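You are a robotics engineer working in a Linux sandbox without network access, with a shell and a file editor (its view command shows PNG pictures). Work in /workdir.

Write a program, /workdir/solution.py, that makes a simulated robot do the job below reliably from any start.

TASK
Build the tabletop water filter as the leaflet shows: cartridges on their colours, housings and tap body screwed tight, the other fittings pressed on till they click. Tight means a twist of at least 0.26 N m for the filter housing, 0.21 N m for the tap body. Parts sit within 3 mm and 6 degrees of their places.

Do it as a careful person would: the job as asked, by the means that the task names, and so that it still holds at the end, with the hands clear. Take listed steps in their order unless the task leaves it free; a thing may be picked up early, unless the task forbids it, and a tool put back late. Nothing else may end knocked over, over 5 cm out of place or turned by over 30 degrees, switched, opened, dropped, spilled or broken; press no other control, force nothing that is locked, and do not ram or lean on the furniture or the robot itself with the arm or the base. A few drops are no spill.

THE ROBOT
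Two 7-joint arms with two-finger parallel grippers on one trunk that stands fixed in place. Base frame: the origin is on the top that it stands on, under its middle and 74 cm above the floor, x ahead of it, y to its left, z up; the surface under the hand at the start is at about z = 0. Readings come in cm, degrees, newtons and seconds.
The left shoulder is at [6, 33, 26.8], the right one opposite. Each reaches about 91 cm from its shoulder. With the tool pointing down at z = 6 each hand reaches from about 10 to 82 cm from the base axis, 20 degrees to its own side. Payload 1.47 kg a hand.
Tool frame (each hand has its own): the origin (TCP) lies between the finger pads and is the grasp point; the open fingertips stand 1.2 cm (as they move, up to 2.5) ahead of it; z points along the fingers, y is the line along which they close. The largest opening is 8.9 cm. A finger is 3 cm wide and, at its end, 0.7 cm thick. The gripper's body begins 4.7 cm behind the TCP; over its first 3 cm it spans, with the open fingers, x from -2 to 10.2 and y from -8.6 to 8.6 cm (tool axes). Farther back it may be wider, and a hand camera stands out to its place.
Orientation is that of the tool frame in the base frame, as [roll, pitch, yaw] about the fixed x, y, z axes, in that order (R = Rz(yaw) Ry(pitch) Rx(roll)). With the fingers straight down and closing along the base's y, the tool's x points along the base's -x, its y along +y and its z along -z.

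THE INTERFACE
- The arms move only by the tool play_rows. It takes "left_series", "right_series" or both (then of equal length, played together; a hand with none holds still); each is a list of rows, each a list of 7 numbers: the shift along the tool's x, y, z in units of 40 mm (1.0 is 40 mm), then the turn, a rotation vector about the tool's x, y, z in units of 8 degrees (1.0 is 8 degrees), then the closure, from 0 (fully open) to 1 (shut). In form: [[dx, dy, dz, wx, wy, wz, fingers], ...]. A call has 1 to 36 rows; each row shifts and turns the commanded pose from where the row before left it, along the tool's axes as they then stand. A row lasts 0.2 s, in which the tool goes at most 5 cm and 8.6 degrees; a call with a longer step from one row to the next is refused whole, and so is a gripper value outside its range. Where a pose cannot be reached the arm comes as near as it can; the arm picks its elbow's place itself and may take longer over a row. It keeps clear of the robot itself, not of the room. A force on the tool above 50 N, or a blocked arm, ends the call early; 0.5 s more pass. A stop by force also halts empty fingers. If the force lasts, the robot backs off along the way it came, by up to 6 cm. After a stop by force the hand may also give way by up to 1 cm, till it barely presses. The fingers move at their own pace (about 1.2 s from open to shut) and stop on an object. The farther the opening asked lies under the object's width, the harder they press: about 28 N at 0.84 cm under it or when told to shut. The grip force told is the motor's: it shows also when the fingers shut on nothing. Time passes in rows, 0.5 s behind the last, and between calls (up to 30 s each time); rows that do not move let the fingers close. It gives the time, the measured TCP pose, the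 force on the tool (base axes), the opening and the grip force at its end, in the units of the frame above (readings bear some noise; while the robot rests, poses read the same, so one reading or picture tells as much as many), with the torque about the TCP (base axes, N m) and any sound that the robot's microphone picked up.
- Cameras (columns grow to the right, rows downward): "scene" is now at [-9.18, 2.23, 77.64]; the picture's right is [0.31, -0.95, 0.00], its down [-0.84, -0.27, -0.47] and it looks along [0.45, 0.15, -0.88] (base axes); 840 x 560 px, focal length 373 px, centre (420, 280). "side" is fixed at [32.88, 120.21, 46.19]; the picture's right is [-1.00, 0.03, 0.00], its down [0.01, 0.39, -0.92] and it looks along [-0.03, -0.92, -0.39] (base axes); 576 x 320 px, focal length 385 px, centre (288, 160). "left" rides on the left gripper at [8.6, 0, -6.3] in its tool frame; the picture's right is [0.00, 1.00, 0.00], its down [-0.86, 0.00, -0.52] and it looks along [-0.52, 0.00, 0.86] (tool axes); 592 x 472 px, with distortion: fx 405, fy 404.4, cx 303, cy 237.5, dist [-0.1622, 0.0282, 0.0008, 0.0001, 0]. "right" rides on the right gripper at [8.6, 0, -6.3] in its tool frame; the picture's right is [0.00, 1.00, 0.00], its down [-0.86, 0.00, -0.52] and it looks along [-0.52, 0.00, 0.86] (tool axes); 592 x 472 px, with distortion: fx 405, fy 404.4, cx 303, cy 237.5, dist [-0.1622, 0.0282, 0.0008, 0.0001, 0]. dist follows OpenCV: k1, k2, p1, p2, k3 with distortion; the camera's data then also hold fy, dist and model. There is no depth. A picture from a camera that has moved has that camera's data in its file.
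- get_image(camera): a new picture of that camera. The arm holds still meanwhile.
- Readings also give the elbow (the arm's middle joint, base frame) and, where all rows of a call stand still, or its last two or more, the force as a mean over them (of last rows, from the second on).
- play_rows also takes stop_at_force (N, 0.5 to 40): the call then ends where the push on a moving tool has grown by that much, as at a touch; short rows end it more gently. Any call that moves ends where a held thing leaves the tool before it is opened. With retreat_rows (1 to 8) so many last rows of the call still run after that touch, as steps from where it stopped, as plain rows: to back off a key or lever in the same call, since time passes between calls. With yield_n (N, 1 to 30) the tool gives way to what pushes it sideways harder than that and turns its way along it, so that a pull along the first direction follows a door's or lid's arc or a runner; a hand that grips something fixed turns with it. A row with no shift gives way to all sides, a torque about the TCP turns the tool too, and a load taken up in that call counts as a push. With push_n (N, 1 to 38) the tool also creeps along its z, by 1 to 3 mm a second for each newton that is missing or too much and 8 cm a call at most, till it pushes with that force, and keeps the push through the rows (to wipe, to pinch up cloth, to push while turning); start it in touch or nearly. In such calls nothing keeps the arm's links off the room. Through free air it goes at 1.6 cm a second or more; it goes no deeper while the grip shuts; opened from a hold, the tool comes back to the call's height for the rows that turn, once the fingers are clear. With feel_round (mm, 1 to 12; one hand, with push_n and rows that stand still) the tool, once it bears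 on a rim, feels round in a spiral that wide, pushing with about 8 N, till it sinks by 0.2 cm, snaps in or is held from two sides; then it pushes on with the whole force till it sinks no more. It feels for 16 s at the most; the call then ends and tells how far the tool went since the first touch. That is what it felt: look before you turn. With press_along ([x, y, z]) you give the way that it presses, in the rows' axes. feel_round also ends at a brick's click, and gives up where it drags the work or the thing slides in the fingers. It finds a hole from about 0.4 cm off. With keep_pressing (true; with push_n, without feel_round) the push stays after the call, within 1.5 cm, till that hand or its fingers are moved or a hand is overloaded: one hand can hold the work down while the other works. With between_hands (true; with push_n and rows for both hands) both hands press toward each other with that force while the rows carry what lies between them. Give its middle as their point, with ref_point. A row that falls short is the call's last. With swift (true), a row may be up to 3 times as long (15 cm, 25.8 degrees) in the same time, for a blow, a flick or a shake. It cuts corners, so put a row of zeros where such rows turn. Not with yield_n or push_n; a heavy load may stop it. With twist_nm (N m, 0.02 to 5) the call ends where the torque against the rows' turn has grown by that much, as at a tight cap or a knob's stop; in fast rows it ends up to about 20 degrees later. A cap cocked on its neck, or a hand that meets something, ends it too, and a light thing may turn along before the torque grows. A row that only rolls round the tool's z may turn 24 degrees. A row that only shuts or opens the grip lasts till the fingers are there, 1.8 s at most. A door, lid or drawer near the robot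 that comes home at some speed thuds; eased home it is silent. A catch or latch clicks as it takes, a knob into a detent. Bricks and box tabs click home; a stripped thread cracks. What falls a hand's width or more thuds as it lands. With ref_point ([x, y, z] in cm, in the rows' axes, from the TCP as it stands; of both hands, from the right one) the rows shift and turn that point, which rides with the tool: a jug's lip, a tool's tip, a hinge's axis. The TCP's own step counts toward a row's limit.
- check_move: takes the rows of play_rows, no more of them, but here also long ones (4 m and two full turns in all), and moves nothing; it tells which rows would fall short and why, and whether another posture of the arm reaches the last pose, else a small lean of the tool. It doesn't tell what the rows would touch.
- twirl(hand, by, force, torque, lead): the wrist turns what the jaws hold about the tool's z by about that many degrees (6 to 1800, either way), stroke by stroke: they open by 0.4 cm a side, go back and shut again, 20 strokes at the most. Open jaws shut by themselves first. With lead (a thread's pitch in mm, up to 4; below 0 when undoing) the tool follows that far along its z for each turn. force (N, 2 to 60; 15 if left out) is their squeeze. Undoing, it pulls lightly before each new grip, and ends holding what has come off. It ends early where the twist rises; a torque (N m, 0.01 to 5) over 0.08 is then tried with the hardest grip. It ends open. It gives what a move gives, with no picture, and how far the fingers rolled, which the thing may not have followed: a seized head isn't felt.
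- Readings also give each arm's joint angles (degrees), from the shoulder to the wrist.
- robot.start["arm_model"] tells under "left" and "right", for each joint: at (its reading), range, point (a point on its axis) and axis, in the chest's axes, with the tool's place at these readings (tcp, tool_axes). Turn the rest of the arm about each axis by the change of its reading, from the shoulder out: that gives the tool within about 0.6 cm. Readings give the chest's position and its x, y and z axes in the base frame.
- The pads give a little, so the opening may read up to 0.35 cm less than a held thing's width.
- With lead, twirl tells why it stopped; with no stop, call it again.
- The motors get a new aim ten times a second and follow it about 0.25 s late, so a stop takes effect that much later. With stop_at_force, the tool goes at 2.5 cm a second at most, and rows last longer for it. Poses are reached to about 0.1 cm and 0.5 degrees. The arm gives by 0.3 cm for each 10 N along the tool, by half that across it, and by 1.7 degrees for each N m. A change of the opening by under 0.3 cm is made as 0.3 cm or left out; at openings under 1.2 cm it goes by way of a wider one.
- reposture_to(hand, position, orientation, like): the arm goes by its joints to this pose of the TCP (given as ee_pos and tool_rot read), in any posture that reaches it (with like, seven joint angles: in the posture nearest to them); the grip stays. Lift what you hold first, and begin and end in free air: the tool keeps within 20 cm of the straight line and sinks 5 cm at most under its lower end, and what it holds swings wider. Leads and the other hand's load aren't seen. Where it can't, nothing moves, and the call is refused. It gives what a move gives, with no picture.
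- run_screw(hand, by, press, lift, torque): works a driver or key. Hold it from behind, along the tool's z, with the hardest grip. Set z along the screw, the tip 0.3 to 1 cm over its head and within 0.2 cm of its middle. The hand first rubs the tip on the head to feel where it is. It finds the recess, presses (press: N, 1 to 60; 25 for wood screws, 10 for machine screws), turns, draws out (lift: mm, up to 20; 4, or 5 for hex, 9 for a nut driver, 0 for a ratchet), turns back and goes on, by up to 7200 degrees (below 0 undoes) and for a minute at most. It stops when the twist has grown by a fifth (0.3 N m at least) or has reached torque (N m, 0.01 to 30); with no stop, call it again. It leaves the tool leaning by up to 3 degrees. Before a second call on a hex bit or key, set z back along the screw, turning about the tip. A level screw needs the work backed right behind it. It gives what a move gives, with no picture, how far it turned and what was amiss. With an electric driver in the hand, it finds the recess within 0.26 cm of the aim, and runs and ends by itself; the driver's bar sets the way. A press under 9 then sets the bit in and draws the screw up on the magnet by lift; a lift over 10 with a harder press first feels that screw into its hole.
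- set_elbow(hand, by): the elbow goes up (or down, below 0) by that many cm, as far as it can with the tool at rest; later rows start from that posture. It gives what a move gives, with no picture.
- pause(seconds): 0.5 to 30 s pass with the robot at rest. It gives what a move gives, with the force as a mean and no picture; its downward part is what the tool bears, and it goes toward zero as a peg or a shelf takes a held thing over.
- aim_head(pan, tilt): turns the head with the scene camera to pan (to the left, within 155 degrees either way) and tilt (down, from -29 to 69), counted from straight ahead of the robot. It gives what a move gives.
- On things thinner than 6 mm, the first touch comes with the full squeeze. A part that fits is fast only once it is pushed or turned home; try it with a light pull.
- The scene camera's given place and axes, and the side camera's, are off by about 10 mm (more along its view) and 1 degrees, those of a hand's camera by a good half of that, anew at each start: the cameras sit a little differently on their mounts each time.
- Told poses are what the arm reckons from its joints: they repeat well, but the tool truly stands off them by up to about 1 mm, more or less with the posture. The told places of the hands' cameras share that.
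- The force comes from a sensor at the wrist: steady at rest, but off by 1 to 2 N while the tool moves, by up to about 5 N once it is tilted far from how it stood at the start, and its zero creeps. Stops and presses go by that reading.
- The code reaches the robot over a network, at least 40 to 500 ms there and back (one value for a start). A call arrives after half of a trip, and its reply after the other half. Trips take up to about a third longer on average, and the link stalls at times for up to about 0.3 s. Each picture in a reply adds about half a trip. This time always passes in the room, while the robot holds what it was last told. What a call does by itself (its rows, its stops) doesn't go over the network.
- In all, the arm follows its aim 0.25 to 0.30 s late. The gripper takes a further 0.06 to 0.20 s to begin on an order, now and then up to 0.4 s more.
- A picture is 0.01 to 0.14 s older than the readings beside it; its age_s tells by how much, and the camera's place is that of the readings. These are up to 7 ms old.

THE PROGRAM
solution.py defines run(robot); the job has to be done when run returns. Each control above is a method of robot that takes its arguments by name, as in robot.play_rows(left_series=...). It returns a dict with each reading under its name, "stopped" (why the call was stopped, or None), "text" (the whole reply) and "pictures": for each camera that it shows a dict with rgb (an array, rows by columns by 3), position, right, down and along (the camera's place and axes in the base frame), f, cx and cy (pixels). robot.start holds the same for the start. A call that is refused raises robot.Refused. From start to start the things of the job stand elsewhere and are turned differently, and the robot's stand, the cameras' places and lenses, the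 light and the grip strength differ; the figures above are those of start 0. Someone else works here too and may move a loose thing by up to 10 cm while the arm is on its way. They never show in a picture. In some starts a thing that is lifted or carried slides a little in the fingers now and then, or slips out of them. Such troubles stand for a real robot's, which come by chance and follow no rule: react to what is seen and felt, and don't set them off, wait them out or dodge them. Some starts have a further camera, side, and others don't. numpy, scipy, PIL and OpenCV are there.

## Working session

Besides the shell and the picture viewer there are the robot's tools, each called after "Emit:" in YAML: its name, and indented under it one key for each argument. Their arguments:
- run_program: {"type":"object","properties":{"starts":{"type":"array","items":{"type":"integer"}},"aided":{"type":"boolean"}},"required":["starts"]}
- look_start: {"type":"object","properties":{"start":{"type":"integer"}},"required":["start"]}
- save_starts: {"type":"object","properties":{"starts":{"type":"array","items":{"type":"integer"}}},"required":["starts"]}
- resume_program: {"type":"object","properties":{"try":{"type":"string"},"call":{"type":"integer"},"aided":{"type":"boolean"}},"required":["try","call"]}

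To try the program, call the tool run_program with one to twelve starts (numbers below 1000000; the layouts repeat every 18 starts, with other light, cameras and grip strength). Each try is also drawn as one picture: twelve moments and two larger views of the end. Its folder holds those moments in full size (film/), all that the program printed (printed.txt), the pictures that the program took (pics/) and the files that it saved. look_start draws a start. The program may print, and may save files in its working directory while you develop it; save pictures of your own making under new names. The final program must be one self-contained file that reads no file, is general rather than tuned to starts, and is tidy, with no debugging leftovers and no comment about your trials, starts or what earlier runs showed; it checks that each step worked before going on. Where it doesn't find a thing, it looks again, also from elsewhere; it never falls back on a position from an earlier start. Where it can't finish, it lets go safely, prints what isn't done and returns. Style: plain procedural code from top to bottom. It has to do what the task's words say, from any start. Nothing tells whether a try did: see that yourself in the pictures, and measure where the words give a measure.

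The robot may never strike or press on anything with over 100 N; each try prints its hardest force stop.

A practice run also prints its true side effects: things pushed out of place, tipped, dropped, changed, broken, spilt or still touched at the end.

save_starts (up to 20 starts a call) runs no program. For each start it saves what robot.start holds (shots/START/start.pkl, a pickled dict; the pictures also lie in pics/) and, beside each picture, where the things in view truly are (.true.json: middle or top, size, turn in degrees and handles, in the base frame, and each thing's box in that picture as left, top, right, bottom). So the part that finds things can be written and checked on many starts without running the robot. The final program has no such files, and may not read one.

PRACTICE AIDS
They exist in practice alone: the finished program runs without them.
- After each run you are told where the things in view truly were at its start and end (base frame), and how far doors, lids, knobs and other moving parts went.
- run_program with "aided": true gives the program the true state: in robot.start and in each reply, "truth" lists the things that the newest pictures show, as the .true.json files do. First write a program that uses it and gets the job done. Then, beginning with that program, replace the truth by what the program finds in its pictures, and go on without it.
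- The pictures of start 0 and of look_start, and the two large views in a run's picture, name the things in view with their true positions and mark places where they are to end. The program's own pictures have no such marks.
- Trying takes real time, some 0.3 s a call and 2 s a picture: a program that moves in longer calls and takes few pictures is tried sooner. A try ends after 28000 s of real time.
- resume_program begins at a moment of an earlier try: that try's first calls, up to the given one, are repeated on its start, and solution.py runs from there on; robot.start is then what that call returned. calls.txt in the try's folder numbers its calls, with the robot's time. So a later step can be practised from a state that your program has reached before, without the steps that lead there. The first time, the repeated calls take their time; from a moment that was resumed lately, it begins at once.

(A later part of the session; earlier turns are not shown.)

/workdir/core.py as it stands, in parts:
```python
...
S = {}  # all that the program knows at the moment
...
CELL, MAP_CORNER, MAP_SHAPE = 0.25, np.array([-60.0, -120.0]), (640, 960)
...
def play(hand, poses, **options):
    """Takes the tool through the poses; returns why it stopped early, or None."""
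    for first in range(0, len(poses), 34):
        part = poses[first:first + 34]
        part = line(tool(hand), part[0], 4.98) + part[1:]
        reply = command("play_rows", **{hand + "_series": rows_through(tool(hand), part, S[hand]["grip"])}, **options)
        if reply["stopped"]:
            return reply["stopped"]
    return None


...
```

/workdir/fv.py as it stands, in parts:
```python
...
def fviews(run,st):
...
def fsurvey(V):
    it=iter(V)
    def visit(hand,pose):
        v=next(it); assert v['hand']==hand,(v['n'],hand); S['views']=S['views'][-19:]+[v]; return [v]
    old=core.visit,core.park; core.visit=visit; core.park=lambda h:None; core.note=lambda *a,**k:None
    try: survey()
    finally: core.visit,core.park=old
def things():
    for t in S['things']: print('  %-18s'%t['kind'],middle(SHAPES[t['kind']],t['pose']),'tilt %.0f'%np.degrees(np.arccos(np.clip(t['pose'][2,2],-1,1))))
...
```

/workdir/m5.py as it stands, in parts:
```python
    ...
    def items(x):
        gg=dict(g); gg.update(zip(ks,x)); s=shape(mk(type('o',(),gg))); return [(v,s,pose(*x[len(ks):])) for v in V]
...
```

```bash
cd /workdir; cat src/70_plan.py src/65_room.py
```

```text
# ---------------------------------------------------------------- planning a move
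# A way is a dict: hand, width of the hold, gap a side and slant on the way in, grasp (the tool's pose in the thing's
# frame), goal (the thing's pose where it is let go) and final (whether that is its place in the filter).

ALL_ROUND = range(0, 360, 10)
CARTRIDGE = [((0,), (0, 0), 3.8, (6.4, 7.4), (5.5, 7.0, 4.0, 8.3, 2.4, 0.9))]
ELBOW = [((90, 270), (0, 0), 1.8, (1.0, 1.8), (1.5, 2.0)), ((0, 180), (0, -0.5), 2.8, (1.0,), (1.9, 2.3))]
HOLDS = {  # yaws of the tool, middle and width of the hold, heights of the fingertips from above and from the side
    "ring": [((0, 180), (0, 2.4), 0.8, (0.1, 0.18), ())],
    "yellow cartridge": CARTRIDGE, "black cartridge": CARTRIDGE, "green cartridge": CARTRIDGE,
    "housing": [((0,), (0, 0), 5.6, (7.0, 8.0), (6.0, 7.5, 4.5, 8.8, 2.5, 1.0))],
    "drip well": [((0, 180), (0, 0), 5.6, (0.7,), ()), ((90, 270), (0, 0), 6.6, (0.7,), ())],
    "tap washer": [((0,), (0, 0), 3.8, (0.1, 0.2), ())],
    "mineral cartridge": [((0,), (0, 0), 3.2, (5.2, 6.2), (4.5, 6.0, 3.0, 7.2, 1.0))],
    "drip grid": [(range(0, 360, 15), (2.06, 0), 1.28, (1.62,), ())],
    "tap body": [((0,), (0, 0), 2.8, (2.9, 3.5), (2.5, 3.3, 1.0))],
    "flow knob": [((0,), (0, 0), 2.8, (0.6, 1.1), (1.0,))],
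    "gauge": [((0,), (0, 0), 4.0, (1.7, 2.2), (2.5, 2.0))],
    "orange elbow": ELBOW, "red elbow": ELBOW,
    "spout": [((0, 180), (0.7, 0), 1.2, (6.0,), ()), ((90, 270), (0, 0), 1.2, (), (4.0, 5.0))],
}
SCREWED = {"housing": 0.26, "tap body": 0.21}  # the least twist, in N m
DROPPED = {"ring": 1.7, "tap washer": 0.65}  # how far above its place the fingertips have to stay
ENTRY = {"ring": 0, "yellow cartridge": 2.35, "black cartridge": 2.35, "green cartridge": 2.35, "housing": 0.9,
         "drip well": 0.5, "tap washer": 1.0, "drip grid": 1.45, "tap body": 0.95, "mineral cartridge": 1.3,
         "flow knob": 1.3, "gauge": 1.3, "orange elbow": 1.3, "red elbow": 1.3,
         "spout": 1.3}  # how far above its seat a thing may meet it
FROM_ABOVE, FROM_ASIDE = (0, 15, -15, 30, -30), (45, -45, 60, -60, 70, -70, 35, -35)  # tilts of the tool off a thing's axis
FROM_BELOW = (90, -90, 110, -110, 120, -120, 135, -135, 145, -145)
EMPTY = dict.fromkeys(("tight", "near", "roomy"), np.zeros(MAP_SHAPE, np.float32))


def grasps(kind, tilts):
    """The ways to hold a thing with the tool tilted off its axis; a camera lowered or behind an arch sees less well."""
    found = []
    for yaws, centre, width, tips, sides in HOLDS[kind]:
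        for tilt in tilts + (10, -10) * (kind == "tap washer"):
            sin, cos = abs(np.sin(np.radians(tilt))), abs(np.cos(np.radians(tilt)))
            if kind == "tap washer" and tilt:  # of so thin a thing, a tilted pad holds only what its corner gets
                places = [(abs(tilt) / 3 + 65 * (1.4 - past) * sin, past, 0.1 + 1.5 * sin)
                          for past in (0.95, 0.45, 0) if (1.4 - past) * sin < 0.25]
            elif abs(tilt) <= 30:
                places = [(rank + max(tilt / 5, -tilt / 2.5), 0.75 * (tilt != 0), tip + 1.5 * sin)
                          for rank, tip in enumerate(tips)]
            else:
                dips = (0.6, 0.45) if kind not in ROUND else (min(width / 2 - 0.35, 2.0), 0.8)
                places = [(rank + 3 * shallow, dip - 1.5 * cos, height)
                          for rank, height in enumerate(sides) for shallow, dip in enumerate(dips)]
            for cost, past, height in places:
                pose = pointing_down((np.sign(tilt) * past, 0, height), 0, tilt) @ shift(0, 0, -fingertip(width))
                found += [{"cost": cost + 6 * ((kind, yaw) == ("spout", 0)), "width": width, "tips": height,
                           "poor": cost > 13.5, "grasp": placed(*centre, 0, yaw) @ pose} for yaw in yaws]
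    return found


def end_grasps(kind):
    """The ways to hold a short thing that lies on its side between its two ends."""
    length = SHAPES[kind]["points"][:, 2].max()
    across = shift(0, 0, length / 2) @ turn((1, 0, 0), 90)
    return [{"cost": 3 * aside ** 2 + 10 * (0.55 - dip) ** 2 - 1.5, "width": length,
             "grasp": turn(UP, spin) @ across @ turn(UP, flip) @ shift(aside, 0, dip - fingertip(length))}
            for spin, flip in product((0,) if kind in ROUND else ALL_ROUND, (0, 180))
            for dip, aside in product((0.55, 0.2, -0.1), (0, 0.5, -0.5, 1, -1, 1.3, -1.3)) if length < 7]


def bend_grasps(kind):
    """The ways to hold a spout that lies on its side by its bend."""
    return [{"cost": 3, "width": 1.6, "grasp": shift(3.35, 0, 7) @ turn((0, 1, 0), angle) @ shift(0, 0, 3.13)
             @ turn((1, 0, 0), side) @ turn(UP, flip) @ shift(0, 0, 0.4 - fingertip(1.6))}
            for angle, side, flip in product(range(-60, 61, 30), (90, -90), (0, 180)) if kind == "spout"]


def askew_grasps(kind):
    """The ways to hold an elbow with the edges of the pads, which may then be turned a little off its nose."""
    return [{"cost": 0, "width": 1.8, "tips": tip,
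             "grasp": turn(UP, 90 + angle) @ pointing_down((1.05, 0, tip), flip) @ shift(0, 0, -fingertip(1.8))}
            for angle, flip, tip in product((20, -20), (0, 180), (1.0, 1.8)) if kind.endswith("elbow")]


def touches(kind):
    """The ways to set the shut fingertips on a point of a thing, given by tilt, roll and where along the tips it is."""
    leans = [(tilt, 0, 1.5 * np.sign(tilt)) for tilt in FROM_ABOVE + (45, 55)]
    leans += [(0, 0, 0.8), (0, 0, -0.8), (0, 28, 0), (0, -28, 0)]
    return [{"cost": abs(tilt) / 2 + abs(roll) / 2 + 2 * abs(along), "width": 0,
             "grasp": pointing_down((0, 0, 0), yaw, tilt) @ turn((1, 0, 0), roll)
             @ shift(along, -0.7 * np.sign(roll), -fingertip(0))}
            for tilt, roll, along in leans for yaw in ((0,) if kind in ROUND else ALL_ROUND)]


def spins(kind):
    return ALL_ROUND if kind in ROUND else (0,)


def crowding(pose, width, gap, room, own):
    """A cost for how close the gripper comes to things as it opens by gap a side; None where it would touch one."""
    if lean(pose) > 76 or abs(pose[2, 1]) > 0.55:
        return None
    fingers, rest = (carry(pose, np.vstack(pair)) for pair in zip(gripper_points(width), gripper_points(width + 2 * gap)))
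    closest, close = (room["exact"], room["tight"]) if 0 < gap < 0.28 else (room["tight"], room["near"])
    if headroom(closest, fingers) < 0.07 or min(headroom(close, rest), headroom(own, rest)) < 0.3:
        return None
    return 2.0 * sum((headroom(room["near"], fingers) < 0, headroom(room["roomy"], fingers) < 0,
                      headroom(room["roomy"], rest) < 1))


def own_map(kind, pose):
    heights = np.zeros(MAP_SHAPE, np.float32)
    stamp(heights, SHAPES[kind], pose)
    return widened(heights, 0.5)


def parked_robot(hand):
    """Balls round the mast and the other arm at its park."""
    return np.vstack([MAST, standing_balls(OTHER[hand], S[OTHER[hand]]["parked"])])


def reaches(hand, pose, width, room):
    """Whether the arm can hold the tool at the pose, clear of the robot and the room."""
    return is_clear(hand, posture(hand, pose), hand_points(width), parked_robot(hand), room)


def strain(hand, pose):
    """A cost for the wrist being very far from the shoulder or very near, for leaning, and for a wound-up roll."""
    *_, lean_x, lean_y, yaw = polar(hand, pose)
    reach = np.linalg.norm((pose[:3, 3] - 24 * pose[:3, 2] - S[hand]["points"][1])[:2])
    return (max(reach - 62, 0) / 3 + max(27 - reach, 0) / 1.5 + reach / 40
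            + (yaw / 110) ** 2 + max(lean_y, 0) / 25 + abs(lean_x) / 30 + lean(pose) ** 2 / 1200)


def way_in(way, at, room, own):
    """The slant along which the hand can come to its grip: from straight above, or else along the tool; or None."""
    hand, width, gap = way["hand"], way["width"], way["gap"]
    if not reaches(hand, at, width + 2 * gap, room):
        return None
    for slant in (UP, at[:3, 2] / at[2, 2])[:1 + (14 < lean(at) < 56)]:
        if (all(reaches(hand, raised(at, up, slant), width + 2 * gap, room) for up in (5, 2.5))
                and all(crowding(raised(at, up, slant), width, gap, room, own) is not None for up in (0.7, 1.5, 2.5, 4))):
            return slant
    return None


def is_among(hand, at, places):
    """Whether the hand's tool pose is about one of the (hand, pose) places."""
    return any(hand == whose and np.linalg.norm(at[:3, 3] - other[:3, 3]) < 1.2
               and np.linalg.norm(turn_vector(inverse(at) @ other)) < 22 for whose, other in places)


def ways_to_take(kind, pose, holds, room, banned, own=None):
    """The ways in which a hand can take a thing with one of the holds, spun where it is round; the best first."""
    if time.process_time() > S["deadline"]:
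        return
    own, ways, tried = own_map(kind, pose) if own is None else own, [], list(banned)
    failed = [hand for hand, _ in banned]
    bold = S["margin"] in MARGINS[2:]  # only then will a poor hold or the narrowest gap do
    for hold in (hold for hold in holds if bold or not hold.get("poor")):
        for spin in spins(kind):
            grasp = turn(UP, spin) @ hold["grasp"]
            at = pose @ grasp
            for rank, gap in enumerate((0.8, 0.5, 0.3, 0.25)[:3 + bold] if hold["width"] else (0,)):
                cost = crowding(at, hold["width"], gap, room, own)
                if cost is not None:
                    cost += hold["cost"] + 2 * rank + 8 * abs(at[2, 1])
                    ways += [{**hold, "hand": hand, "gap": gap, "spin": spin, "grasp": grasp,
                              "cost": cost + strain(hand, at) + 1.5 * (hand != S["busy"]) + 1.5 * failed.count(hand)}
                             for hand in ([hold["hand"]] if "hand" in hold else HANDS)]
                    break
    for way in sorted(ways, key=lambda way: way["cost"]):
        at = pose @ way["grasp"]
        way["slant"] = None if is_among(way["hand"], at, tried) else way_in(way, at, room, own)
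        if way["slant"] is not None:
            tried.append((way["hand"], at))
            yield way


def release_pose(kind, goal, way):
    """Where a thing is let go: above the goal if the fingertips need that to stay clear."""
    tips = carry(goal @ way["grasp"], gripper_points(way["width"])[0])[:, 2].min()
    floor = lowest(kind, goal) + (DROPPED.get(kind, 0.12) if way["final"] else 0.12)
    return raised(goal, max(floor - tips, 0))


def ways_to_put(kind, goal, way, yaws, room):
    """The way, with each of the goal's yaws in which its hand can leave the thing there; the best first."""
    own, options = own_map(kind, goal), []
    stroke = 30 if way["final"] and kind in SCREWED else 0
    for yaw in yaws:
        pose = placed(*goal[:3, 3], yaw) @ shift(*-goal[:3, 3]) @ goal
        release = release_pose(kind, pose, way)
        costs = [crowding(release @ turn(UP, part) @ way["grasp"], way["width"], 0.3, room, own)
                 for part in range(-stroke, stroke + 1, 10)]
        if None not in costs:
            options.append((np.mean(costs) + strain(way["hand"], release @ way["grasp"]), yaw, pose, release))
    for cost, _, pose, release in sorted(options, key=lambda option: option[:2]):
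        if all(reaches(way["hand"], release @ turn(UP, part) @ way["grasp"], way["width"], room)
               for part in {-stroke, stroke}):
            yield {**way, "goal": pose, "cost": way["cost"] + cost}


def endings(kind, pose, goal, room, banned):
    """The holds, each with its hand, with which a thing can be put in its place. A lying spout cannot be stood up."""
    ends, tilts = [], (0,) if kind in SCREWED else FROM_ASIDE if kind == "spout" and not upright(pose) else FROM_ABOVE
    for holds in (grasps(kind, tilts), askew_grasps(kind)):
        for hold, hand in product(holds, HANDS):
            ways = (way for way in ways_to_put(kind, goal, {**hold, "hand": hand, "final": True}, spins(kind), room)
                    if not is_among(hand, way["goal"] @ way["grasp"], banned))
            ends += islice((way for way in islice(ways, 4)
                            if brings(kind, park_pose(hand), S[hand]["parked"], way, room)), 1)
        if ends:
            break
    return ends


def free_spots(radius, hands, near, room):
    """Places with that much room on the bare table or in a tray, which the hands reach well; the best first."""
    heights = room["exact"][::2, ::2]
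    on_table, in_tray = (cv2.distanceTransform(level.astype(np.uint8), cv2.DIST_L2, 5)[::3, ::3] / 2
                         for level in (S["bare"] & (heights < 0.1), S["table"] & (np.abs(heights - 0.5) < 0.05)))
    free, spots = on_table + in_tray, GROUND[::3, ::3] + (in_tray > 0)[..., None] * 0.5 * UP
    cost = (np.linalg.norm(spots - near, axis=2) / 15 + np.maximum(radius + 6 - free, 0)
            + np.maximum(np.abs(spots[..., 0] - 32) - 14, 0) / 2)
    for hand in HANDS:
        distance = np.linalg.norm((spots - S[hand]["points"][1])[..., :2], axis=2)
        cost += (1 if hand in hands else 0.2) * (np.maximum(distance - 56, 0) ** 2 / 25 + np.maximum(28 - distance, 0) / 2)
    cost[free < radius + 1.5] = np.inf
    while cost.min() < 30:
        spot = spots[np.unravel_index(cost.argmin(), cost.shape)]
        above = [(hand, pointing_down(spot + 10 * UP, bearing(spot - S[hand]["points"][1]))) for hand in set(hands)]
        good = all(reaches(hand, pose, 4, room) for hand, pose in above)
        cost[np.linalg.norm(spots - spot, axis=2) < (8 if good else 4)] = np.inf
        if good:
            yield spot


def ways_aside(kind, rest, way, taker, near, room):
    """The way, with goals at free spots where the thing rests in the given pose for the taker's hand."""
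    radius = np.linalg.norm(carry(rest, SHAPES[kind]["points"])[:, :2], axis=1).max()
    for spot in islice(free_spots(radius, (way["hand"], taker), near, room), 5):
        yield from islice(ways_to_put(kind, shift(*spot) @ rest, {**way, "final": False}, range(0, 360, 40), room), 4)


def ways_to_room(points, heights):
    """Shifts, of up to 6 cm past nothing else, that take a thing's points away from all that is tall; the best first."""
    table = cv2.resize(np.float32(S["table"]), MAP_SHAPE[::-1])
    crowd = cv2.GaussianBlur(np.maximum(np.minimum(heights, 12), 12 - 12 * table), (0, 0), 3.5 / CELL)
    centre = points.mean(axis=0)
    inner = 0.85 * points + 0.15 * centre
    inner = inner[inner[:, 2] - heights[cells(inner)] > -0.2]

    def is_free(step):
        beneath_it = heights[cells(centre + step * (1 + 0.8 / np.linalg.norm(step)))]
        return headroom(heights, inner + step) > -0.2 and beneath_it > heights[cells(centre)] - 1

    shifts = [step for angle in range(0, 360, 10)
              for step in takewhile(is_free, np.outer(np.arange(0.5, 6.1, 0.5), heading(angle)))]
    while shifts:
        best = min(shifts, key=lambda step: crowd[cells(centre + step)])
        shifts = [step for step in shifts if np.linalg.norm(step - best) > 1.2]
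        yield best


def hover_pose(kind, pose, way):
    """The tool's pose for a close look at a thing before it is gripped: with the fingertips clear above it."""
    top = carry(pose, SHAPES[kind]["points"])[:, 2].max()
    tips = carry(pose @ way["grasp"], gripper_points(way["width"])[0])[:, 2].min()
    return raised(pose @ way["grasp"], max(top + 1.5 - tips, 3.5), way["slant"])


def hover_height(kind, way):
    """How far above its goal a thing is held for a look at both."""
    return 2.5 if not way["final"] else 11 if kind == "housing" else ENTRY[kind] + 2.2


def brings(kind, start, angles, way, room):
    """Whether the arm finds a way from the start, with the thing in its hand, to the hover over the goal."""
    load = hand_points(way["width"], carry(inverse(way["grasp"]), SHAPES[kind]["points"][::3]))
    end = raised(release_pose(kind, way["goal"], way) @ way["grasp"], hover_height(kind, way))
    return route(way["hand"], start, angles, end, load, room, parked_robot(way["hand"])) is not None


def route_from_park(hand, goal, width, room):
    return route(hand, park_pose(hand), S[hand]["parked"], goal, hand_points(width), room, parked_robot(hand))


def has_route(kind, pose, way, room):
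    """Whether the arm finds a way from its park to the thing, and with the thing to the goal."""
    hand, at = way["hand"], pose @ way["grasp"]
    there = route_from_park(hand, hover_pose(kind, pose, way), way["width"] + 2 * way["gap"], room)
    return there and brings(kind, at, solve(hand, there[-1], at, 12), way, room)


@lru_cache(maxsize=None)
def resting_holds(kind, tilts, lying):
    """A thing's rests, lying or standing, and the holds with which it can be left so on the table."""
    rests, holds, kept = [np.eye(4)], grasps(kind, tilts), []
    if lying:
        sides = [side for side in (LYING if kind in ROUND else LOOKS[kind][3]) if side[0]]
        rests = [resting(kind, *side) @ turn(UP, spin) for side in sides for spin in spins(kind)]
        holds += end_grasps(kind) + bend_grasps(kind)
    owns = [own_map(kind, rest) for rest in rests]
    for hold in holds if rests else []:
        at, own = min(((rest @ hold["grasp"], own) for rest, own in zip(rests, owns)), key=lambda pair: lean(pair[0]))
        if crowding(raised(at, 0.1), hold["width"], 0.3, EMPTY, own) is not None:
            kept.append({**hold, "cost": hold["cost"] + lean(at) ** 2 / 1200})
    return rests, kept


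def next_move(kind, pose, ends, room, banned, depth):
    """A move after which depth more take the thing to its place with one of the endings; or None."""
    if depth == 0:
        takes = ways_to_take(kind, pose, ends if upright(pose) or kind == "spout" else [], room, banned)
        ways = ({**way, "goal": way["goal"] @ turn(UP, -way["spin"])} for way in islice(takes, 8))
        return next((way for way in ways if has_route(kind, pose, way, room)), None)
    choices, near = [], (middle(SHAPES[kind], pose) + ends[0]["goal"][:3, 3]) / 2 * (1, 1, 0)
    if not upright(pose) and (depth > 1 or kind == "spout"):
        choices.append(resting_holds(kind, FROM_ASIDE + FROM_BELOW, True))
    if kind != "spout":
        choices.append(resting_holds(kind, FROM_ABOVE * int(pose[2, 2] > 0.3) + FROM_ASIDE * (not upright(pose)), False))
    for rests, holds in choices:
        for way in islice(ways_to_take(kind, pose, holds, room, banned), 8):
            taker = min(ends, key=lambda end: end["cost"] - 2 * (end["hand"] == way["hand"]))["hand"]
            moves = ways_aside(kind, min(rests, key=lambda rest: lean(rest @ way["grasp"])), way, taker, near, room)
            for move in islice((move for move in moves if next_move(kind, move["goal"], ends, room, [], depth - 1)), 2):
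                if has_route(kind, pose, move, room):
                    return move
    return None


def plan(thing, goal, banned, depths=(0, 1, 2)):
    """A thing's next move: to its place if a hand can do that, or else to a free spot to be gripped anew; or None."""
    kind, room = thing["kind"], map_room(others_than(thing))
    ends = {}
    for margin, depth, around in product(MARGINS, depths, PARKS):
        choose_park(around)
        S["margin"], S["deadline"] = margin, time.process_time() + 10 + 15 * depth
        if (margin, around) not in ends:
            ends[margin, around] = endings(kind, thing["pose"], goal, room, banned)
        way = ends[margin, around] and next_move(kind, thing["pose"], ends[margin, around], room, banned, depth)
        if way:
            return way
    return None


def way_to_touch(kind, points, room):
    """A way to set the shut fingertips on one of these points of a thing, with the tool's pose as its aim; or None."""
    S["deadline"] = np.inf
    for S["margin"], around, point in product(MARGINS, PARKS, points):
        choose_park(around)
        for way in islice(ways_to_take(kind, shift(*point), touches(kind), room, [], EMPTY["near"]), 8):
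            aim = shift(*point) @ way["grasp"]
            if route_from_park(way["hand"], raised(aim, 2.5, way["slant"]), opening(way["hand"]), room):
                return {**way, "aim": aim}
    return None


def way_to_drag(thing):
    """A way to touch a thing's top from which the fingers can make a step toward room for a grip; or None."""
    kind, pose, others = thing["kind"], thing["pose"], others_than(thing)
    points, room = carry(pose, SHAPES[kind]["points"]), map_room(others)
    top = points[points[:, 2] > points[:, 2].max() - 0.35]
    _, holds = resting_holds(kind, FROM_ABOVE if upright(pose) else FROM_ASIDE + FROM_BELOW, not upright(pose))
    S["margin"], S["deadline"] = MARGINS[2], np.inf
    steps = sorted(islice(ways_to_room(points, room["exact"]), 14), key=lambda step:
                   next(ways_to_take(kind, shift(*step) @ pose, holds, room, []), {"cost": 99})["cost"] // 12)
    for step in steps[:8]:
        swept = map_room([{**other, "pose": shift(*-part * step) @ other["pose"]}
                          for other in others for part in np.linspace(0, 1, 7)])
        rim = [top[(top @ heading(bearing(step) + angle)).argmax()] for angle in (0, 40, -40, 80, -80, 130, -130, 180)]
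        spots = [top.mean(axis=0)] + [0.3 * top.mean(axis=0) + 0.7 * spot for spot in rim]
        way = way_to_touch(kind, [(*spot[:2], points[:, 2].max()) for spot in spots], swept)
        if way:
            return {**way, "step": step}
    return None

# ---------------------------------------------------------------- the room

GROUND = np.stack([*np.meshgrid(*(MAP_CORNER[k] + CELL * (np.arange(0, MAP_SHAPE[k], 2) + 1) for k in (0, 1)),
                                indexing="ij"),
                   np.zeros((MAP_SHAPE[0] // 2, MAP_SHAPE[1] // 2))], axis=-1)  # the table's plane, every half cm
TRAYS = ("ring tray", "peg tray")
FEET = ((0, 0), (6, 33), (6, -33))
TABLE_WIDTH = 120


def ground_share(views, *colours):
    """For each spot of GROUND: the chance that one of the views shows one of these colours there."""
    share = np.zeros(GROUND.shape[:2], np.float32)
    for view in views:
        seen = before(view, np.eye(4))
        pixels = project(view, seen, GROUND)
        shown = pick(open_part(view), pixels) & (carry(seen, GROUND)[..., 2] > 5)
        share = np.maximum(share, shown * pick(sum(share_map(view, colour) for colour in colours), pixels / 2))
    return share


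def best_match(values, inside, around, allowed):
    """The spot of GROUND, and its score, where values are high within one pattern and low within the other."""
    score = cv2.filter2D(values, -1, (inside / inside.sum() - around / around.sum()).astype(np.float32))
    score[~allowed] = -1
    return score.max(), GROUND[np.unravel_index(score.argmax(), score.shape)]


def learn_room(views, base):
    """Finds the table, the leaflet and the trays."""
    wood = ground_share(views, "wood", "orange", "yellow")  # in sunlight it passes for the other two
    grey, plain = ground_share(views, "tray"), ground_share(views, "tray", "grey", "white") > 0.6
    x, y = GROUND[..., 0], GROUND[..., 1]
    bare = cv2.morphologyEx((wood > 0.7).astype(np.uint8), cv2.MORPH_OPEN, np.ones((5, 5), np.uint8)) > 0
    round_base = np.linalg.norm(GROUND - base[:3, 3], axis=2) < 22  # joins the two sides of the table
    _, labels = cv2.connectedComponents((bare | round_base).astype(np.uint8))
    top = bare & (labels == on_ground(labels, base[:3, 3]))
    rows, columns = np.flatnonzero(top.sum(axis=1) > 100), np.flatnonzero(top.sum(axis=0) > 40)
    near, far, left = x[rows[0], 0], x[rows[-1], 0], y[0, columns[-1]]
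    right = max(y[0, columns[0]], left - TABLE_WIDTH)  # on this side a wooden shelf stands lower down
    beyond = np.max([near - x, x - far, right - y, y - left], axis=0)
    table = beyond < 0
    counter = (cv2.erode(plain.astype(np.uint8), np.ones((7, 7), np.uint8)) > 0) & (y > left) & (beyond < 20)
    counter &= (x > near) & (x < far)  # the free part of the counter that adjoins the table

    u, v = np.meshgrid(np.arange(-25, 25.1, 0.5), np.arange(-25, 25.1, 0.5), indexing="ij")
    foot = (u > 0) & (u < 16) & (np.abs(v) < 21)
    _, (front, centre, _) = best_match(1 - wood, foot, (u > -2) & (u < 16) & (np.abs(v) < 23) & ~foot, table & (x > 40))
    leaflet = (x > front - 0.3) & (np.abs(y - centre) < 21.4)
    heights = np.where(leaflet, np.clip(0.6 + 1.45 * (x - front), 0, 29), 0)
    heights[(y > left + 10) & ~counter | (y < right - 10)] = 15
    heights[x > max(far, front + 19) + 2] = 200
    feet = np.min([np.hypot(x - a, y - b) for a, b in FEET], axis=0) < 6.5
    heights[feet] = 1.5
    S["furniture"] = cv2.resize(heights.astype(np.float32), MAP_SHAPE[::-1], interpolation=cv2.INTER_NEAREST)
    S["table"], S["bare"], S["beyond"] = ((beyond < 3) | counter) & ~leaflet & ~feet, top & table, beyond

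    for kind, side in zip(TRAYS, (1, -1)):
        finds = []
        for yaw in range(-20, 21, 4):
            (cos, sin, _), allowed = heading(yaw), table & (side * (y - base[1, 3]) > 15)
            size = np.maximum(np.abs(cos * u + sin * v), np.abs(cos * v - sin * u))
            score, spot = best_match(grey - wood, size < 12.6, (size > 12.7) & (size < 14.5), allowed)
            finds.append((score, placed(*spot, yaw - 90)))
        pose = settle(kind, max(finds, key=lambda find: find[0])[1], views, [], (12, 8, 4, 2), 0.01, 0.01)[0]
        S["things"].append({"kind": kind, "pose": pose})


def on_ground(mask, point):
    row, column = cells(point)
    return mask[row // 2, column // 2]


def stamp(heights, form, pose):
    """Raises the height map to hold a thing."""
    points = carry(pose, form["points"])
    spots = ((points[:, 1::-1] - MAP_CORNER[::-1]) / CELL - 0.5)
    low = np.clip(spots.min(axis=0).astype(int) - 1, 0, None)
    window = heights[low[1]:int(spots[:, 1].max()) + 3, low[0]:int(spots[:, 0].max()) + 3]
    layers = []
    for first, last in form["spans"]:
        z = points[first:last, 2]
        levels = np.linspace(z.min(), z.max(), 2 if upright(pose) else 9)
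        layers += [(top, spots[first:last][z >= bottom] - low) for bottom, top in zip(levels, levels[1:])]
    patch = np.zeros(window.shape, np.float32)
    for top, corners in sorted(layers, key=lambda layer: layer[0]):
        cv2.fillConvexPoly(patch, cv2.convexHull(np.round(corners * 16).astype(np.int32)), float(top), shift=4)
    np.maximum(window, patch, out=window)


def height_map(things):
    heights = S["furniture"].copy()
    for thing in things:
        stamp(heights, SHAPES[thing["kind"]], thing["pose"])
    return heights


def map_room(things):
    """The height map of the room with these things in it, as it is and with wider and wider margins."""
    heights = height_map(things)
    wide = widened(heights, 2)
    return {"exact": heights, "tight": widened(heights, 0.25), "near": widened(heights, 0.5),
            "roomy": widened(heights, 1.0), "wide": wide, "widest": widened(wide, 3)}


def others_than(thing):
    return [other for other in S["things"] if other is not thing]


def supports(kind, point):
    """The heights at which a thing may rest above a point."""
    heights, off_deck = [0.0], np.inf
    for thing in S["things"]:
        x, y, _ = np.abs(carry(inverse(thing["pose"]), point))
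        if thing["kind"] in TRAYS and max(x, y) < 12.6:
            heights = [0.5, 1.2] if kind in ("ring", "tap washer") else [0.5]
        if thing["kind"] == "base":
            off_deck = max(x - 16.5, y - 7.5)
    return [DECK] if off_deck < 0 else heights + [DECK] * int(off_deck < 2)


def at_rest(kind, pose, drop=0.45):
    """A fitted pose made level, and set on what is under it, where it is nearly so; it sinks by drop at the most."""
    centre = middle(SHAPES[kind], pose)
    if abs(pose[2, 2]) > np.cos(np.radians(4)):
        level = turn(UP, bearing(pose[:3, 0])) @ turn((1, 0, 0), 0 if upright(pose) else 180)
    elif abs(pose[2, 2]) < 0.07 and kind in ROUND:
        level = turn(UP, bearing(pose[:3, 2])) @ turn((0, 1, 0), 90)
    else:
        level = pose
    pose = shift(*(centre - middle(SHAPES[kind], level))) @ level
    sink = min((lowest(kind, pose) - height for height in supports(kind, centre)), key=abs)
    return raised(pose, -sink) if -0.45 < sink < drop else pose
```

```bash
cd /workdir; cat runs/025_start401/printed.txt | tail -12; grep -n -i -E "force|stop" runs/025_start401/calls.txt | head -20 | cut -c1-220; head -5 runs/025_start401/calls.txt | cut -c1-220
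```

```text
Trying anew, because the left arm has met something.
Looking for the housing, because it is not where it was.
Trying anew, because the drip well does not go onto its seat.
Looking for the tap body, because it has slipped out of the fingers.
Looking for the red elbow, because it has slipped out of the fingers.
Trying anew, because the fingers did not get the red elbow.
Looking for the red elbow, because it is not where it was.
Trying anew, because the fingers did not get the red elbow.
Looking for the red elbow, because it is not where it was.
1 2.3 s reposture_to
2 4.4 s reposture_to
3 6.5 s reposture_to
4 6.7 s get_image
5 10.7 s reposture_to
```

```bash
cd /workdir; ls runs/025_start400/pics | grep png | sort -n | tr '\n' ' '; echo; ls runs/025_start401/pics | grep png | sort -n | head -50| tr '\n' ' '; echo; ls runs/025_start401/film; cat mont.py; awk '{print $1,$2,$4}' runs/025_start401/calls.txt | head -190 | tr '\n' ';' | sed 's/play_rows/p/g; s/reposture_to/R/g; s/get_image/I/g'
```

```text
000_left.png 000_right.png 000_scene.png 000_side.png 005_right.png 007_left.png 010_left.png 012_left.png 015_left.png 020_right.png 023_right.png 025_right.png 029_right.png 032_right.png 034_right.png 038_right.png 045_left.png 048_left.png 050_left.png 054_left.png 065_right.png 072_right.png 076_right.png 079_right.png 081_right.png 090_right.png 094_right.png 097_right.png 099_right.png 105_right.png 110_right.png 114_right.png 123_left.png 130_left.png 134_left.png 137_left.png 141_left.png 146_left.png 148_left.png 153_left.png 157_left.png 159_left.png 165_left.png 167_left.png 170_left.png 174_left.png 176_left.png 202_left.png 204_left.png 209_left.png 211_left.png 214_left.png 219_left.png 222_left.png 224_left.png 227_left.png 229_left.png 232_left.png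 236_left.png 241_left.png 246_left.png 248_left.png 269_left.png 273_left.png 281_left.png 
000_left.png 000_right.png 000_scene.png 000_side.png 005_right.png 007_left.png 010_left.png 012_left.png 015_left.png 020_right.png 022_right.png 024_right.png 029_right.png 031_right.png 034_right.png 038_right.png 044_left.png 047_left.png 049_left.png 053_left.png 064_right.png 070_right.png 075_right.png 077_right.png 088_left.png 094_left.png 096_left.png 101_left.png 103_left.png 115_right.png 120_right.png 122_right.png 127_right.png 129_right.png 137_right.png 141_right.png 151_left.png 155_left.png 163_left.png 165_left.png 170_left.png 174_left.png 177_left.png 184_left.png 189_left.png 191_left.png 195_left.png 198_left.png 222_left.png 227_left.png 
00_0s.png
01_53s.png
02_108s.png
03_178s.png
04_284s.png
05_451s.png
06_630s.png
07_862s.png
08_1065s.png
09_1311s.png
10_1539s.png
11_1895s.png
import sys, cv2, numpy as np
def mont(files,out,cols=2,scale=1.0,labels=True):
    ims=[cv2.imread(f) if isinstance(f,str) else f for f in files]
    ims=[cv2.resize(i,None,fx=scale,fy=scale,interpolation=cv2.INTER_AREA if scale<1 else cv2.INTER_CUBIC) for i in ims]
    h=max(i.shape[0] for i in ims); w=max(i.shape[1] for i in ims)
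    rows=(len(ims)+cols-1)//cols
    M=np.zeros((rows*h,cols*w,3),np.uint8)
    for k,i in enumerate(ims):
        r,c=divmod(k,cols); M[r*h:r*h+i.shape[0],c*w:c*w+i.shape[1]]=i
        if labels and isinstance(files[k],str): cv2.putText(M,files[k][-32:],(c*w+3,r*h+12),0,0.4,(0,255,255),1)
    cv2.imwrite(out,M)
if __name__=='__main__':
    mont(sys.argv[4:],sys.argv[1],int(sys.argv[2]),float(sys.argv[3]))
1 2.3 R;2 4.4 R;3 6.5 R;4 6.7 I;5 10.7 R;6 10.9 I;7 13.8 R;8 14.1 I;9 17.0 R;10 17.2 I;11 20.1 R;12 20.3 I;13 22.6 R;14 24.8 R;15 26.9 R;16 27.2 I;17 29.5 R;18 29.7 I;19 31.9 R;20 32.1 I;21 36.7 R;22 38.9 R;23 39.2 I;24 43.3 p;25 43.5 I;26 46.9 R;27 47.2 I;28 50.4 R;29 53.2 R;30 53.5 I;31 56.7 R;32 59.7 R;33 62.0 R;34 64.2 R;35 64.4 I;36 69.2 p;37 69.6 I;38 73.8 p;39 74.0 I;40 78.1 R;41 80.1 R;42 80.3 I;43 82.3 R;44 84.9 R;45 101.5 R;46 103.8 R;47 106.7 R;48 108.4 R;49 109.9 p;50 110.2 I;51 113.3 p;52 114.3 p;53 116.6 p;54 119.6 p;55 119.8 I;56 122.3 p;57 123.5 p;58 124.7 p;59 125.0 I;60 128.6 p;61 128.8 I;62 133.2 p;63 136.2 R;64 138.2 R;65 140.3 R;66 142.7 R;67 145.1 R;68 147.0 p;69 147.3 I;70 150.8 p;71 152.4 p;72 160.1 p;73 162.6 p;74 162.9 I;75 164.7 p;76 164.9 I;77 167.4 p;78 168.6 p;79 170.2 p;80 170.4 I;81 174.2 p;82 174.4 I;83 178.4 p;84 181.2 R;85 183.2 R;86 186.0 R;87 189.0 R;88 191.1 R;89 194.2 R;90 197.0 R;91 198.7 p;92 198.9 I;93 202.9 p;94 204.5 p;95 208.7 p;96 209.0 I;97 210.8 p;98 211.1 I;99 213.8 p;100 215.1 p;101 216.3 p;102 216.6 I;103 220.4 p;104 220.6 I;105 223.6 p;106 224.5 p;107 227.8 p;108 228.9 p;109 230.3 p;110 232.2 p;111 232.4 I;112 233.8 p;113 236.5 R;114 237.6 p;115 237.9 I;116 240.6 p;117 243.0 R;118 245.5 R;119 247.9 R;120 250.2 R;121 252.5 R;122 254.9 p;123 255.1 I;124 258.5 p;125 260.0 p;126 263.4 p;127 263.6 I;128 266.8 p;129 267.9 p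;130 268.9 p;131 272.3 p;132 273.5 p;133 274.6 p;134 274.9 I;135 278.7 p;136 278.9 I;137 282.3 p;138 283.8 p;139 287.2 p;140 287.6 I;141 293.0 p;142 294.1 p;143 295.3 p;144 295.5 I;145 299.5 p;146 299.7 I;147 303.1 p;148 305.4 p;149 307.0 p;150 309.9 R;151 311.8 R;152 313.7 p;153 313.9 I;154 319.1 p;155 320.3 p;156 321.5 p;157 321.7 I;158 325.2 p;159 325.5 I;160 329.1 p;161 331.2 p;162 333.7 p;163 334.0 I;164 338.8 p;165 339.1 I;166 341.8 p;167 346.1 p;168 347.7 p;169 352.8 p;170 356.5 p;171 358.0 p;172 363.3 p;173 366.9 p;174 368.6 p;175 373.9 p;176 381.5 p;177 383.3 p;178 388.6 p;179 392.3 p;180 393.4 p;181 394.6 p;182 395.9 p;183 397.1 p;184 398.4 p;185 399.4 p;186 400.5 p;187 400.8 I;188 404.3 R;189 406.4 R;190 407.8 p;
```

View /workdir/runs/025_start400/film.png

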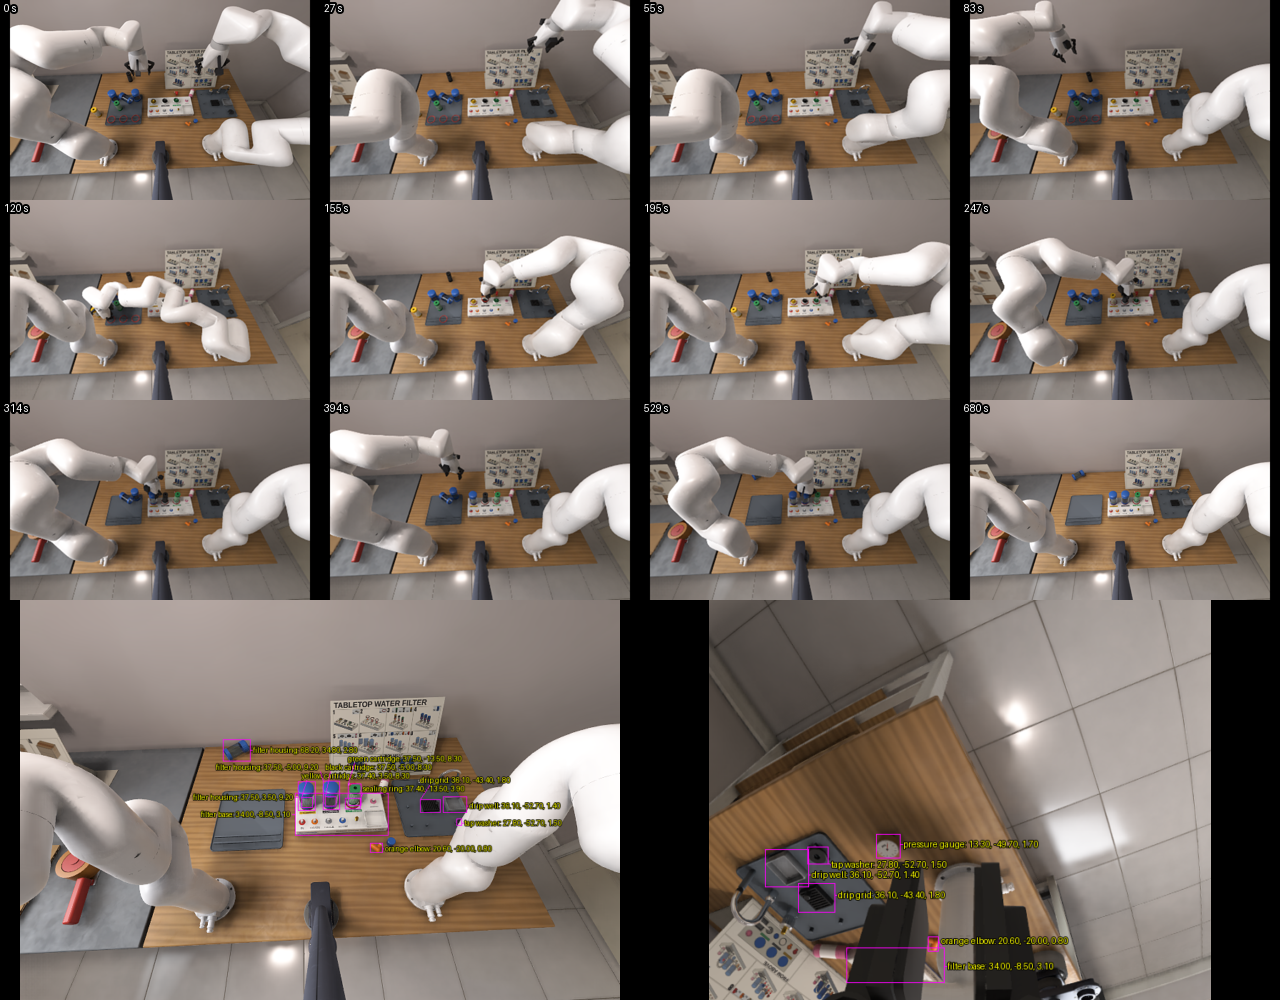

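```bash
cd /workdir; cat src/75_survey.py; cat > t130.py <<'E'
from fv import *
import time
V=fviews(25,400); t=time.time(); fsurvey(V); print('survey',time.time()-t)
pickle.dump({k:v for k,v in S.items() if k in ('things','base','furniture','table','bare','beyond','doubts','park','margin')},open('s400.pkl','wb'))
things()
f=S['furniture']; print('wall x',MAP_CORNER[0]+CELL*np.argmax((f>100).any(axis=1)))
for v in V[-6:]: print(v['n'],v['hand'],v['told'][:3,3], v['told'][:3,2])
E
timeout 100 python3 t130.py
```

```text
# ---------------------------------------------------------------- taking stock

COUNTS = {kind: 3 if kind in ("ring", "housing") else 1 for kind in LOOKS if kind != "base"}


def lookout(hand, around, distance=40, height=40, tilt=18):
    return from_polar(hand, [SIDE[hand] * around, distance, height, 0, 0, 0]) @ turn((0, 1, 0), tilt)


def lookouts():
    """Two rounds of further (hand, pose) places from which the table is seen."""
    return [[(hand, lookout(hand, around, distance, height, tilt)) for hand in HANDS for around in arounds]
            for arounds, distance, height, tilt in (((-40, 0, 40, 80), 48, 30, 10), ((-70, -20, 20, 60, 120), 32, 28, 0))]


def visit(hand, pose):
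    """The picture from a place, in a list that is empty if the hand cannot get there."""
    with suppress(Trouble):
        travel(hand, pose)
        return [look(hand)]
    return []


def look_aside(hand, point):
    """A picture of a point with the tool swung round it, in a list that is empty if there is no room for that."""
    poses = (about(point, angle) @ tool(hand) for angle in (75, -75, 45, -45))
    pose = next((pose for pose in poses if free_way(hand, pose, MARGINS[:2])), None)
    return [] if pose is None else visit(hand, pose)


def views_of(hand):
    return [view for view in S["views"] if view["hand"] == hand]


def spout_on_peg(views):
    """The quality and pose of the spout where it stands on its tray."""
    tray = next(thing for thing in S["things"] if thing["kind"] == "peg tray")
    pose, quality, _ = settle("spout", tray["pose"] @ shift(*PEGS[0], 0.5), views, [], (12, 8, 4, 2), 0.01)
    return 1.2 * quality, pose


def find_fallen(kind, views, count):
    """Looks for things that may have come to rest anywhere and in any way: (quality, pose) pairs."""
    finds = [spout_on_peg(views)] if kind == "spout" else []
    for table in (LOOKS, FALLEN):
        finds += search(kind, table[kind], views, S["things"], count, True) if kind in table else []
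    for quality, pose in best_apart(SHAPES[kind], finds)[:count + 1]:
        sure = sum(find[0] > 0.62 for find in best_apart(SHAPES[kind], finds))
        if sure < count and (quality < GOOD or headroom(S["room"]["roomy"], carry(pose, SHAPES[kind]["points"])) < -0.3):
            finds.append(tumbled(kind, pose, views, S["things"]))
    note("finds", kind, [(quality, middle(SHAPES[kind], pose), pose[2, 2]) for quality, pose in finds])
    return finds


def find_missing(views, fallen, least):
    """Looks in the views for the things whose places are not known; returns the kinds that are still missing."""
    for kind, count in COUNTS.items():
        lacking = count - sum(thing["kind"] == kind for thing in S["things"])
        if lacking:
            finds = (find_fallen(kind, views, lacking) if fallen else [spout_on_peg(views)] if kind == "spout"
                     else search(kind, LOOKS[kind], views, S["things"], lacking))
            S["things"] += [{"kind": kind, "pose": at_rest(kind, pose)}
                            for quality, pose in best_apart(SHAPES[kind], finds)[:lacking] if quality > least]
    return [kind for kind, count in COUNTS.items() if sum(thing["kind"] == kind for thing in S["things"]) < count]


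def survey():
    """Looks over the table, calibrates both hand cameras on the base, and finds the things."""
    x = GROUND[..., 0].astype(np.float32)
    S["table"] = (x > -10) & (x < 75)
    S["furniture"] = cv2.resize(np.where(x > 74, 200, np.clip((x - 45) * 1.45, 0, 29)), MAP_SHAPE[::-1])
    S["room"] = map_room([])
    for hand, around in (("right", 110), ("left", -55), ("left", 0), ("left", 55), ("left", 110),
                         ("right", -55), ("right", 0), ("right", 55)):
        visit(hand, lookout(hand, around))
    for hand in HANDS:
        learn_cast(hand, views_of(hand), GROUND[(np.abs(x - 28) < 22) & (np.abs(GROUND[..., 1]) < 40)], WOOD)
    finds = search("base", LOOKS["base"], S["views"], [])
    for places in lookouts():
        finds = finds or search("base", LOOKS["base"], look_from(places), [])
    if not finds:
        raise Trouble("the filter's base was not found")
    base = placed(*finds[0][1][:2, 3], 0, bearing(finds[0][1][:3, 0]))
    for hand in ("right", "left"):
        for yaw in (-110, 0, 110):
            visit(hand, pointing_down((*base[:2, 3], 21), bearing(base[:3, 3] - S[hand]["points"][1]) + yaw))
        base = calibrate(hand, views_of(hand), base)
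        learn_cast(hand, views_of(hand), carry(base, np.linspace((-15, -2, TOP), (5, -2, TOP), 40)), 1)
        visit(hand, lookout(hand, 50, 50, 40, 8))
        park(hand)
    S["base"] = {"kind": "base", "pose": base}
    S["things"] = [S["base"]]
    learn_room(S["views"], base)
    find_missing(S["views"], False, FAIR)


def look_from(places):
    """Takes a picture from each (hand, pose) that can be reached."""
    views = []
    for hand, pose in places:
        if can_visit(hand, pose):
            make_room(hand)
            S[hand]["grip"] = FULL_OPEN
            views += visit(hand, pose)
    return views


def can_visit(hand, pose):
    S["margin"] = MARGINS[0]
    return route_from_park(hand, pose, FULL_OPEN, S["room"]) is not None


def over(hand, point, yaw):
    """A place from which the hand's camera looks down on a point; yaw counts from the arm's own direction."""
    place = polar(hand, pointing_down(point + 4 * heading(bearing(point - S[hand]["points"][1]) + yaw), 0))
    return hand, from_polar(hand, [place[0], np.clip(place[1], 30, 62), 22, 0, 0, yaw])


def would_show(pose, spots):
    """How well a hand's camera would show each of the spots from a pose, past all that stands about."""
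    eye = pose @ MOUNT
    right, down, depth = carry(inverse(eye), spots).T
    rays = spots[:, None] + np.linspace(0.02, 0.5, 25)[:, None] * (eye[:3, 3] - spots)[:, None]
    framed = (np.abs(right) < 0.6 * depth) & (down > -0.48 * depth) & (down < 0.25 * depth)
    return framed * (headroom(S["room"]["exact"], rays) > 0) * np.minimum(25 / np.maximum(depth, 1), 1) ** 2


def close_places(point):
    """Places from which the ground round a point is seen, each best for what the earlier ones leave hidden."""
    spots = GROUND[::2, ::2][np.linalg.norm((GROUND[::2, ::2] - point)[..., :2], axis=2) < 18]
    spots[:, 2] = S["room"]["exact"][cells(spots)] + 0.4
    weights = np.exp(-np.linalg.norm((spots - point)[:, :2], axis=1) / 3.5) * (spots[:, 2] < DECK + 2)
    centres = [point] + [point + 8 * heading(angle) for angle in range(0, 360, 60)]
    places = [over(*choice) for choice in product(HANDS, centres, range(-150, 151, 50))]
    shown = np.array([would_show(pose, spots) * (1 if hand == S["busy"] else 0.75) for hand, pose in places])
    while (shown @ weights).max() > 0:
        best = (shown @ weights).argmax()
        if can_visit(*places[best]):
            weights *= 1 - 0.75 * shown[best]
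            yield places[best]
        shown[[hand == places[best][0] and np.linalg.norm((pose - places[best][1]) @ MOUNT[:, 3]) < 6
               for hand, pose in places]] = 0


def seek(kind, point=None):
    """Looks for a missing thing: round the point where it was last, then all over the table from two heights."""
    S["searches"] += 1
    S["room"], views, rounds = map_room(S["things"]), [], lookouts()
    if point is not None:
        near = close_places(point)
        rounds = [islice(near, 2), islice(near, 2), islice(near, 2)] + rounds
    for places in rounds:
        views += look_from(places)
        if kind not in find_missing(views, True, FAIR if places is rounds[-1] else GOOD):
            return
survey 17.97286319732666
  base               [34.   -8.46  2.93] tilt 0
  ring tray          [34.43 25.26  0.6 ] tilt 0
  peg tray           [ 36.59 -43.9    2.8 ] tilt 0
  housing            [43.07 16.71  5.6 ] tilt 0
  housing            [43.05 33.94  5.6 ] tilt 0
  housing            [42.58 25.16  3.3 ] tilt 90
  green cartridge    [34.68 29.17  5.11] tilt 0
  yellow cartridge   [30.23 43.92  4.61] tilt 0
  mineral cartridge  [ 45.5  -26.94   1.61] tilt 90
  ring               [25.79 34.    1.41] tilt 0
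  ring               [25.87 16.78  1.41] tilt 0
  ring               [25.85 25.39  1.41] tilt 0
  red elbow          [ 46.96 -14.82   0.83] tilt 90
  orange elbow       [ 20.81 -20.09   0.84] tilt 90
  flow knob          [ 22.14 -25.45   1.13] tilt 0
  gauge              [ 13.35 -49.72   1.72] tilt 0
  drip grid          [ 36.14 -43.37   1.81] tilt 0
  black cartridge    [63.4  24.07  4.61] tilt 0
  tap washer         [ 27.88 -52.64   1.51] tilt 0
  tap body           [ 45.16 -41.36   3.66] tilt 0
  drip well          [ 36.18 -52.65   1.37] tilt 0
  spout              [ 45.19 -51.06   5.97] tilt 0
wall x 73.0
241 left [36.23 22.68 14.28] [-0.  0. -1.]
246 left [37.45 -5.01 24.22] [-0. -0. -1.]
248 left [37.5  -5.02 15.84] [-0. -0. -1.]
269 left [37.45 -5.02 19.87] [-0. -0. -1.]
273 left [62.88 32.12 21.83] [ 0. -0. -1.]
281 left [62.76 38.17 21.91] [ 0. -0. -1.]
```

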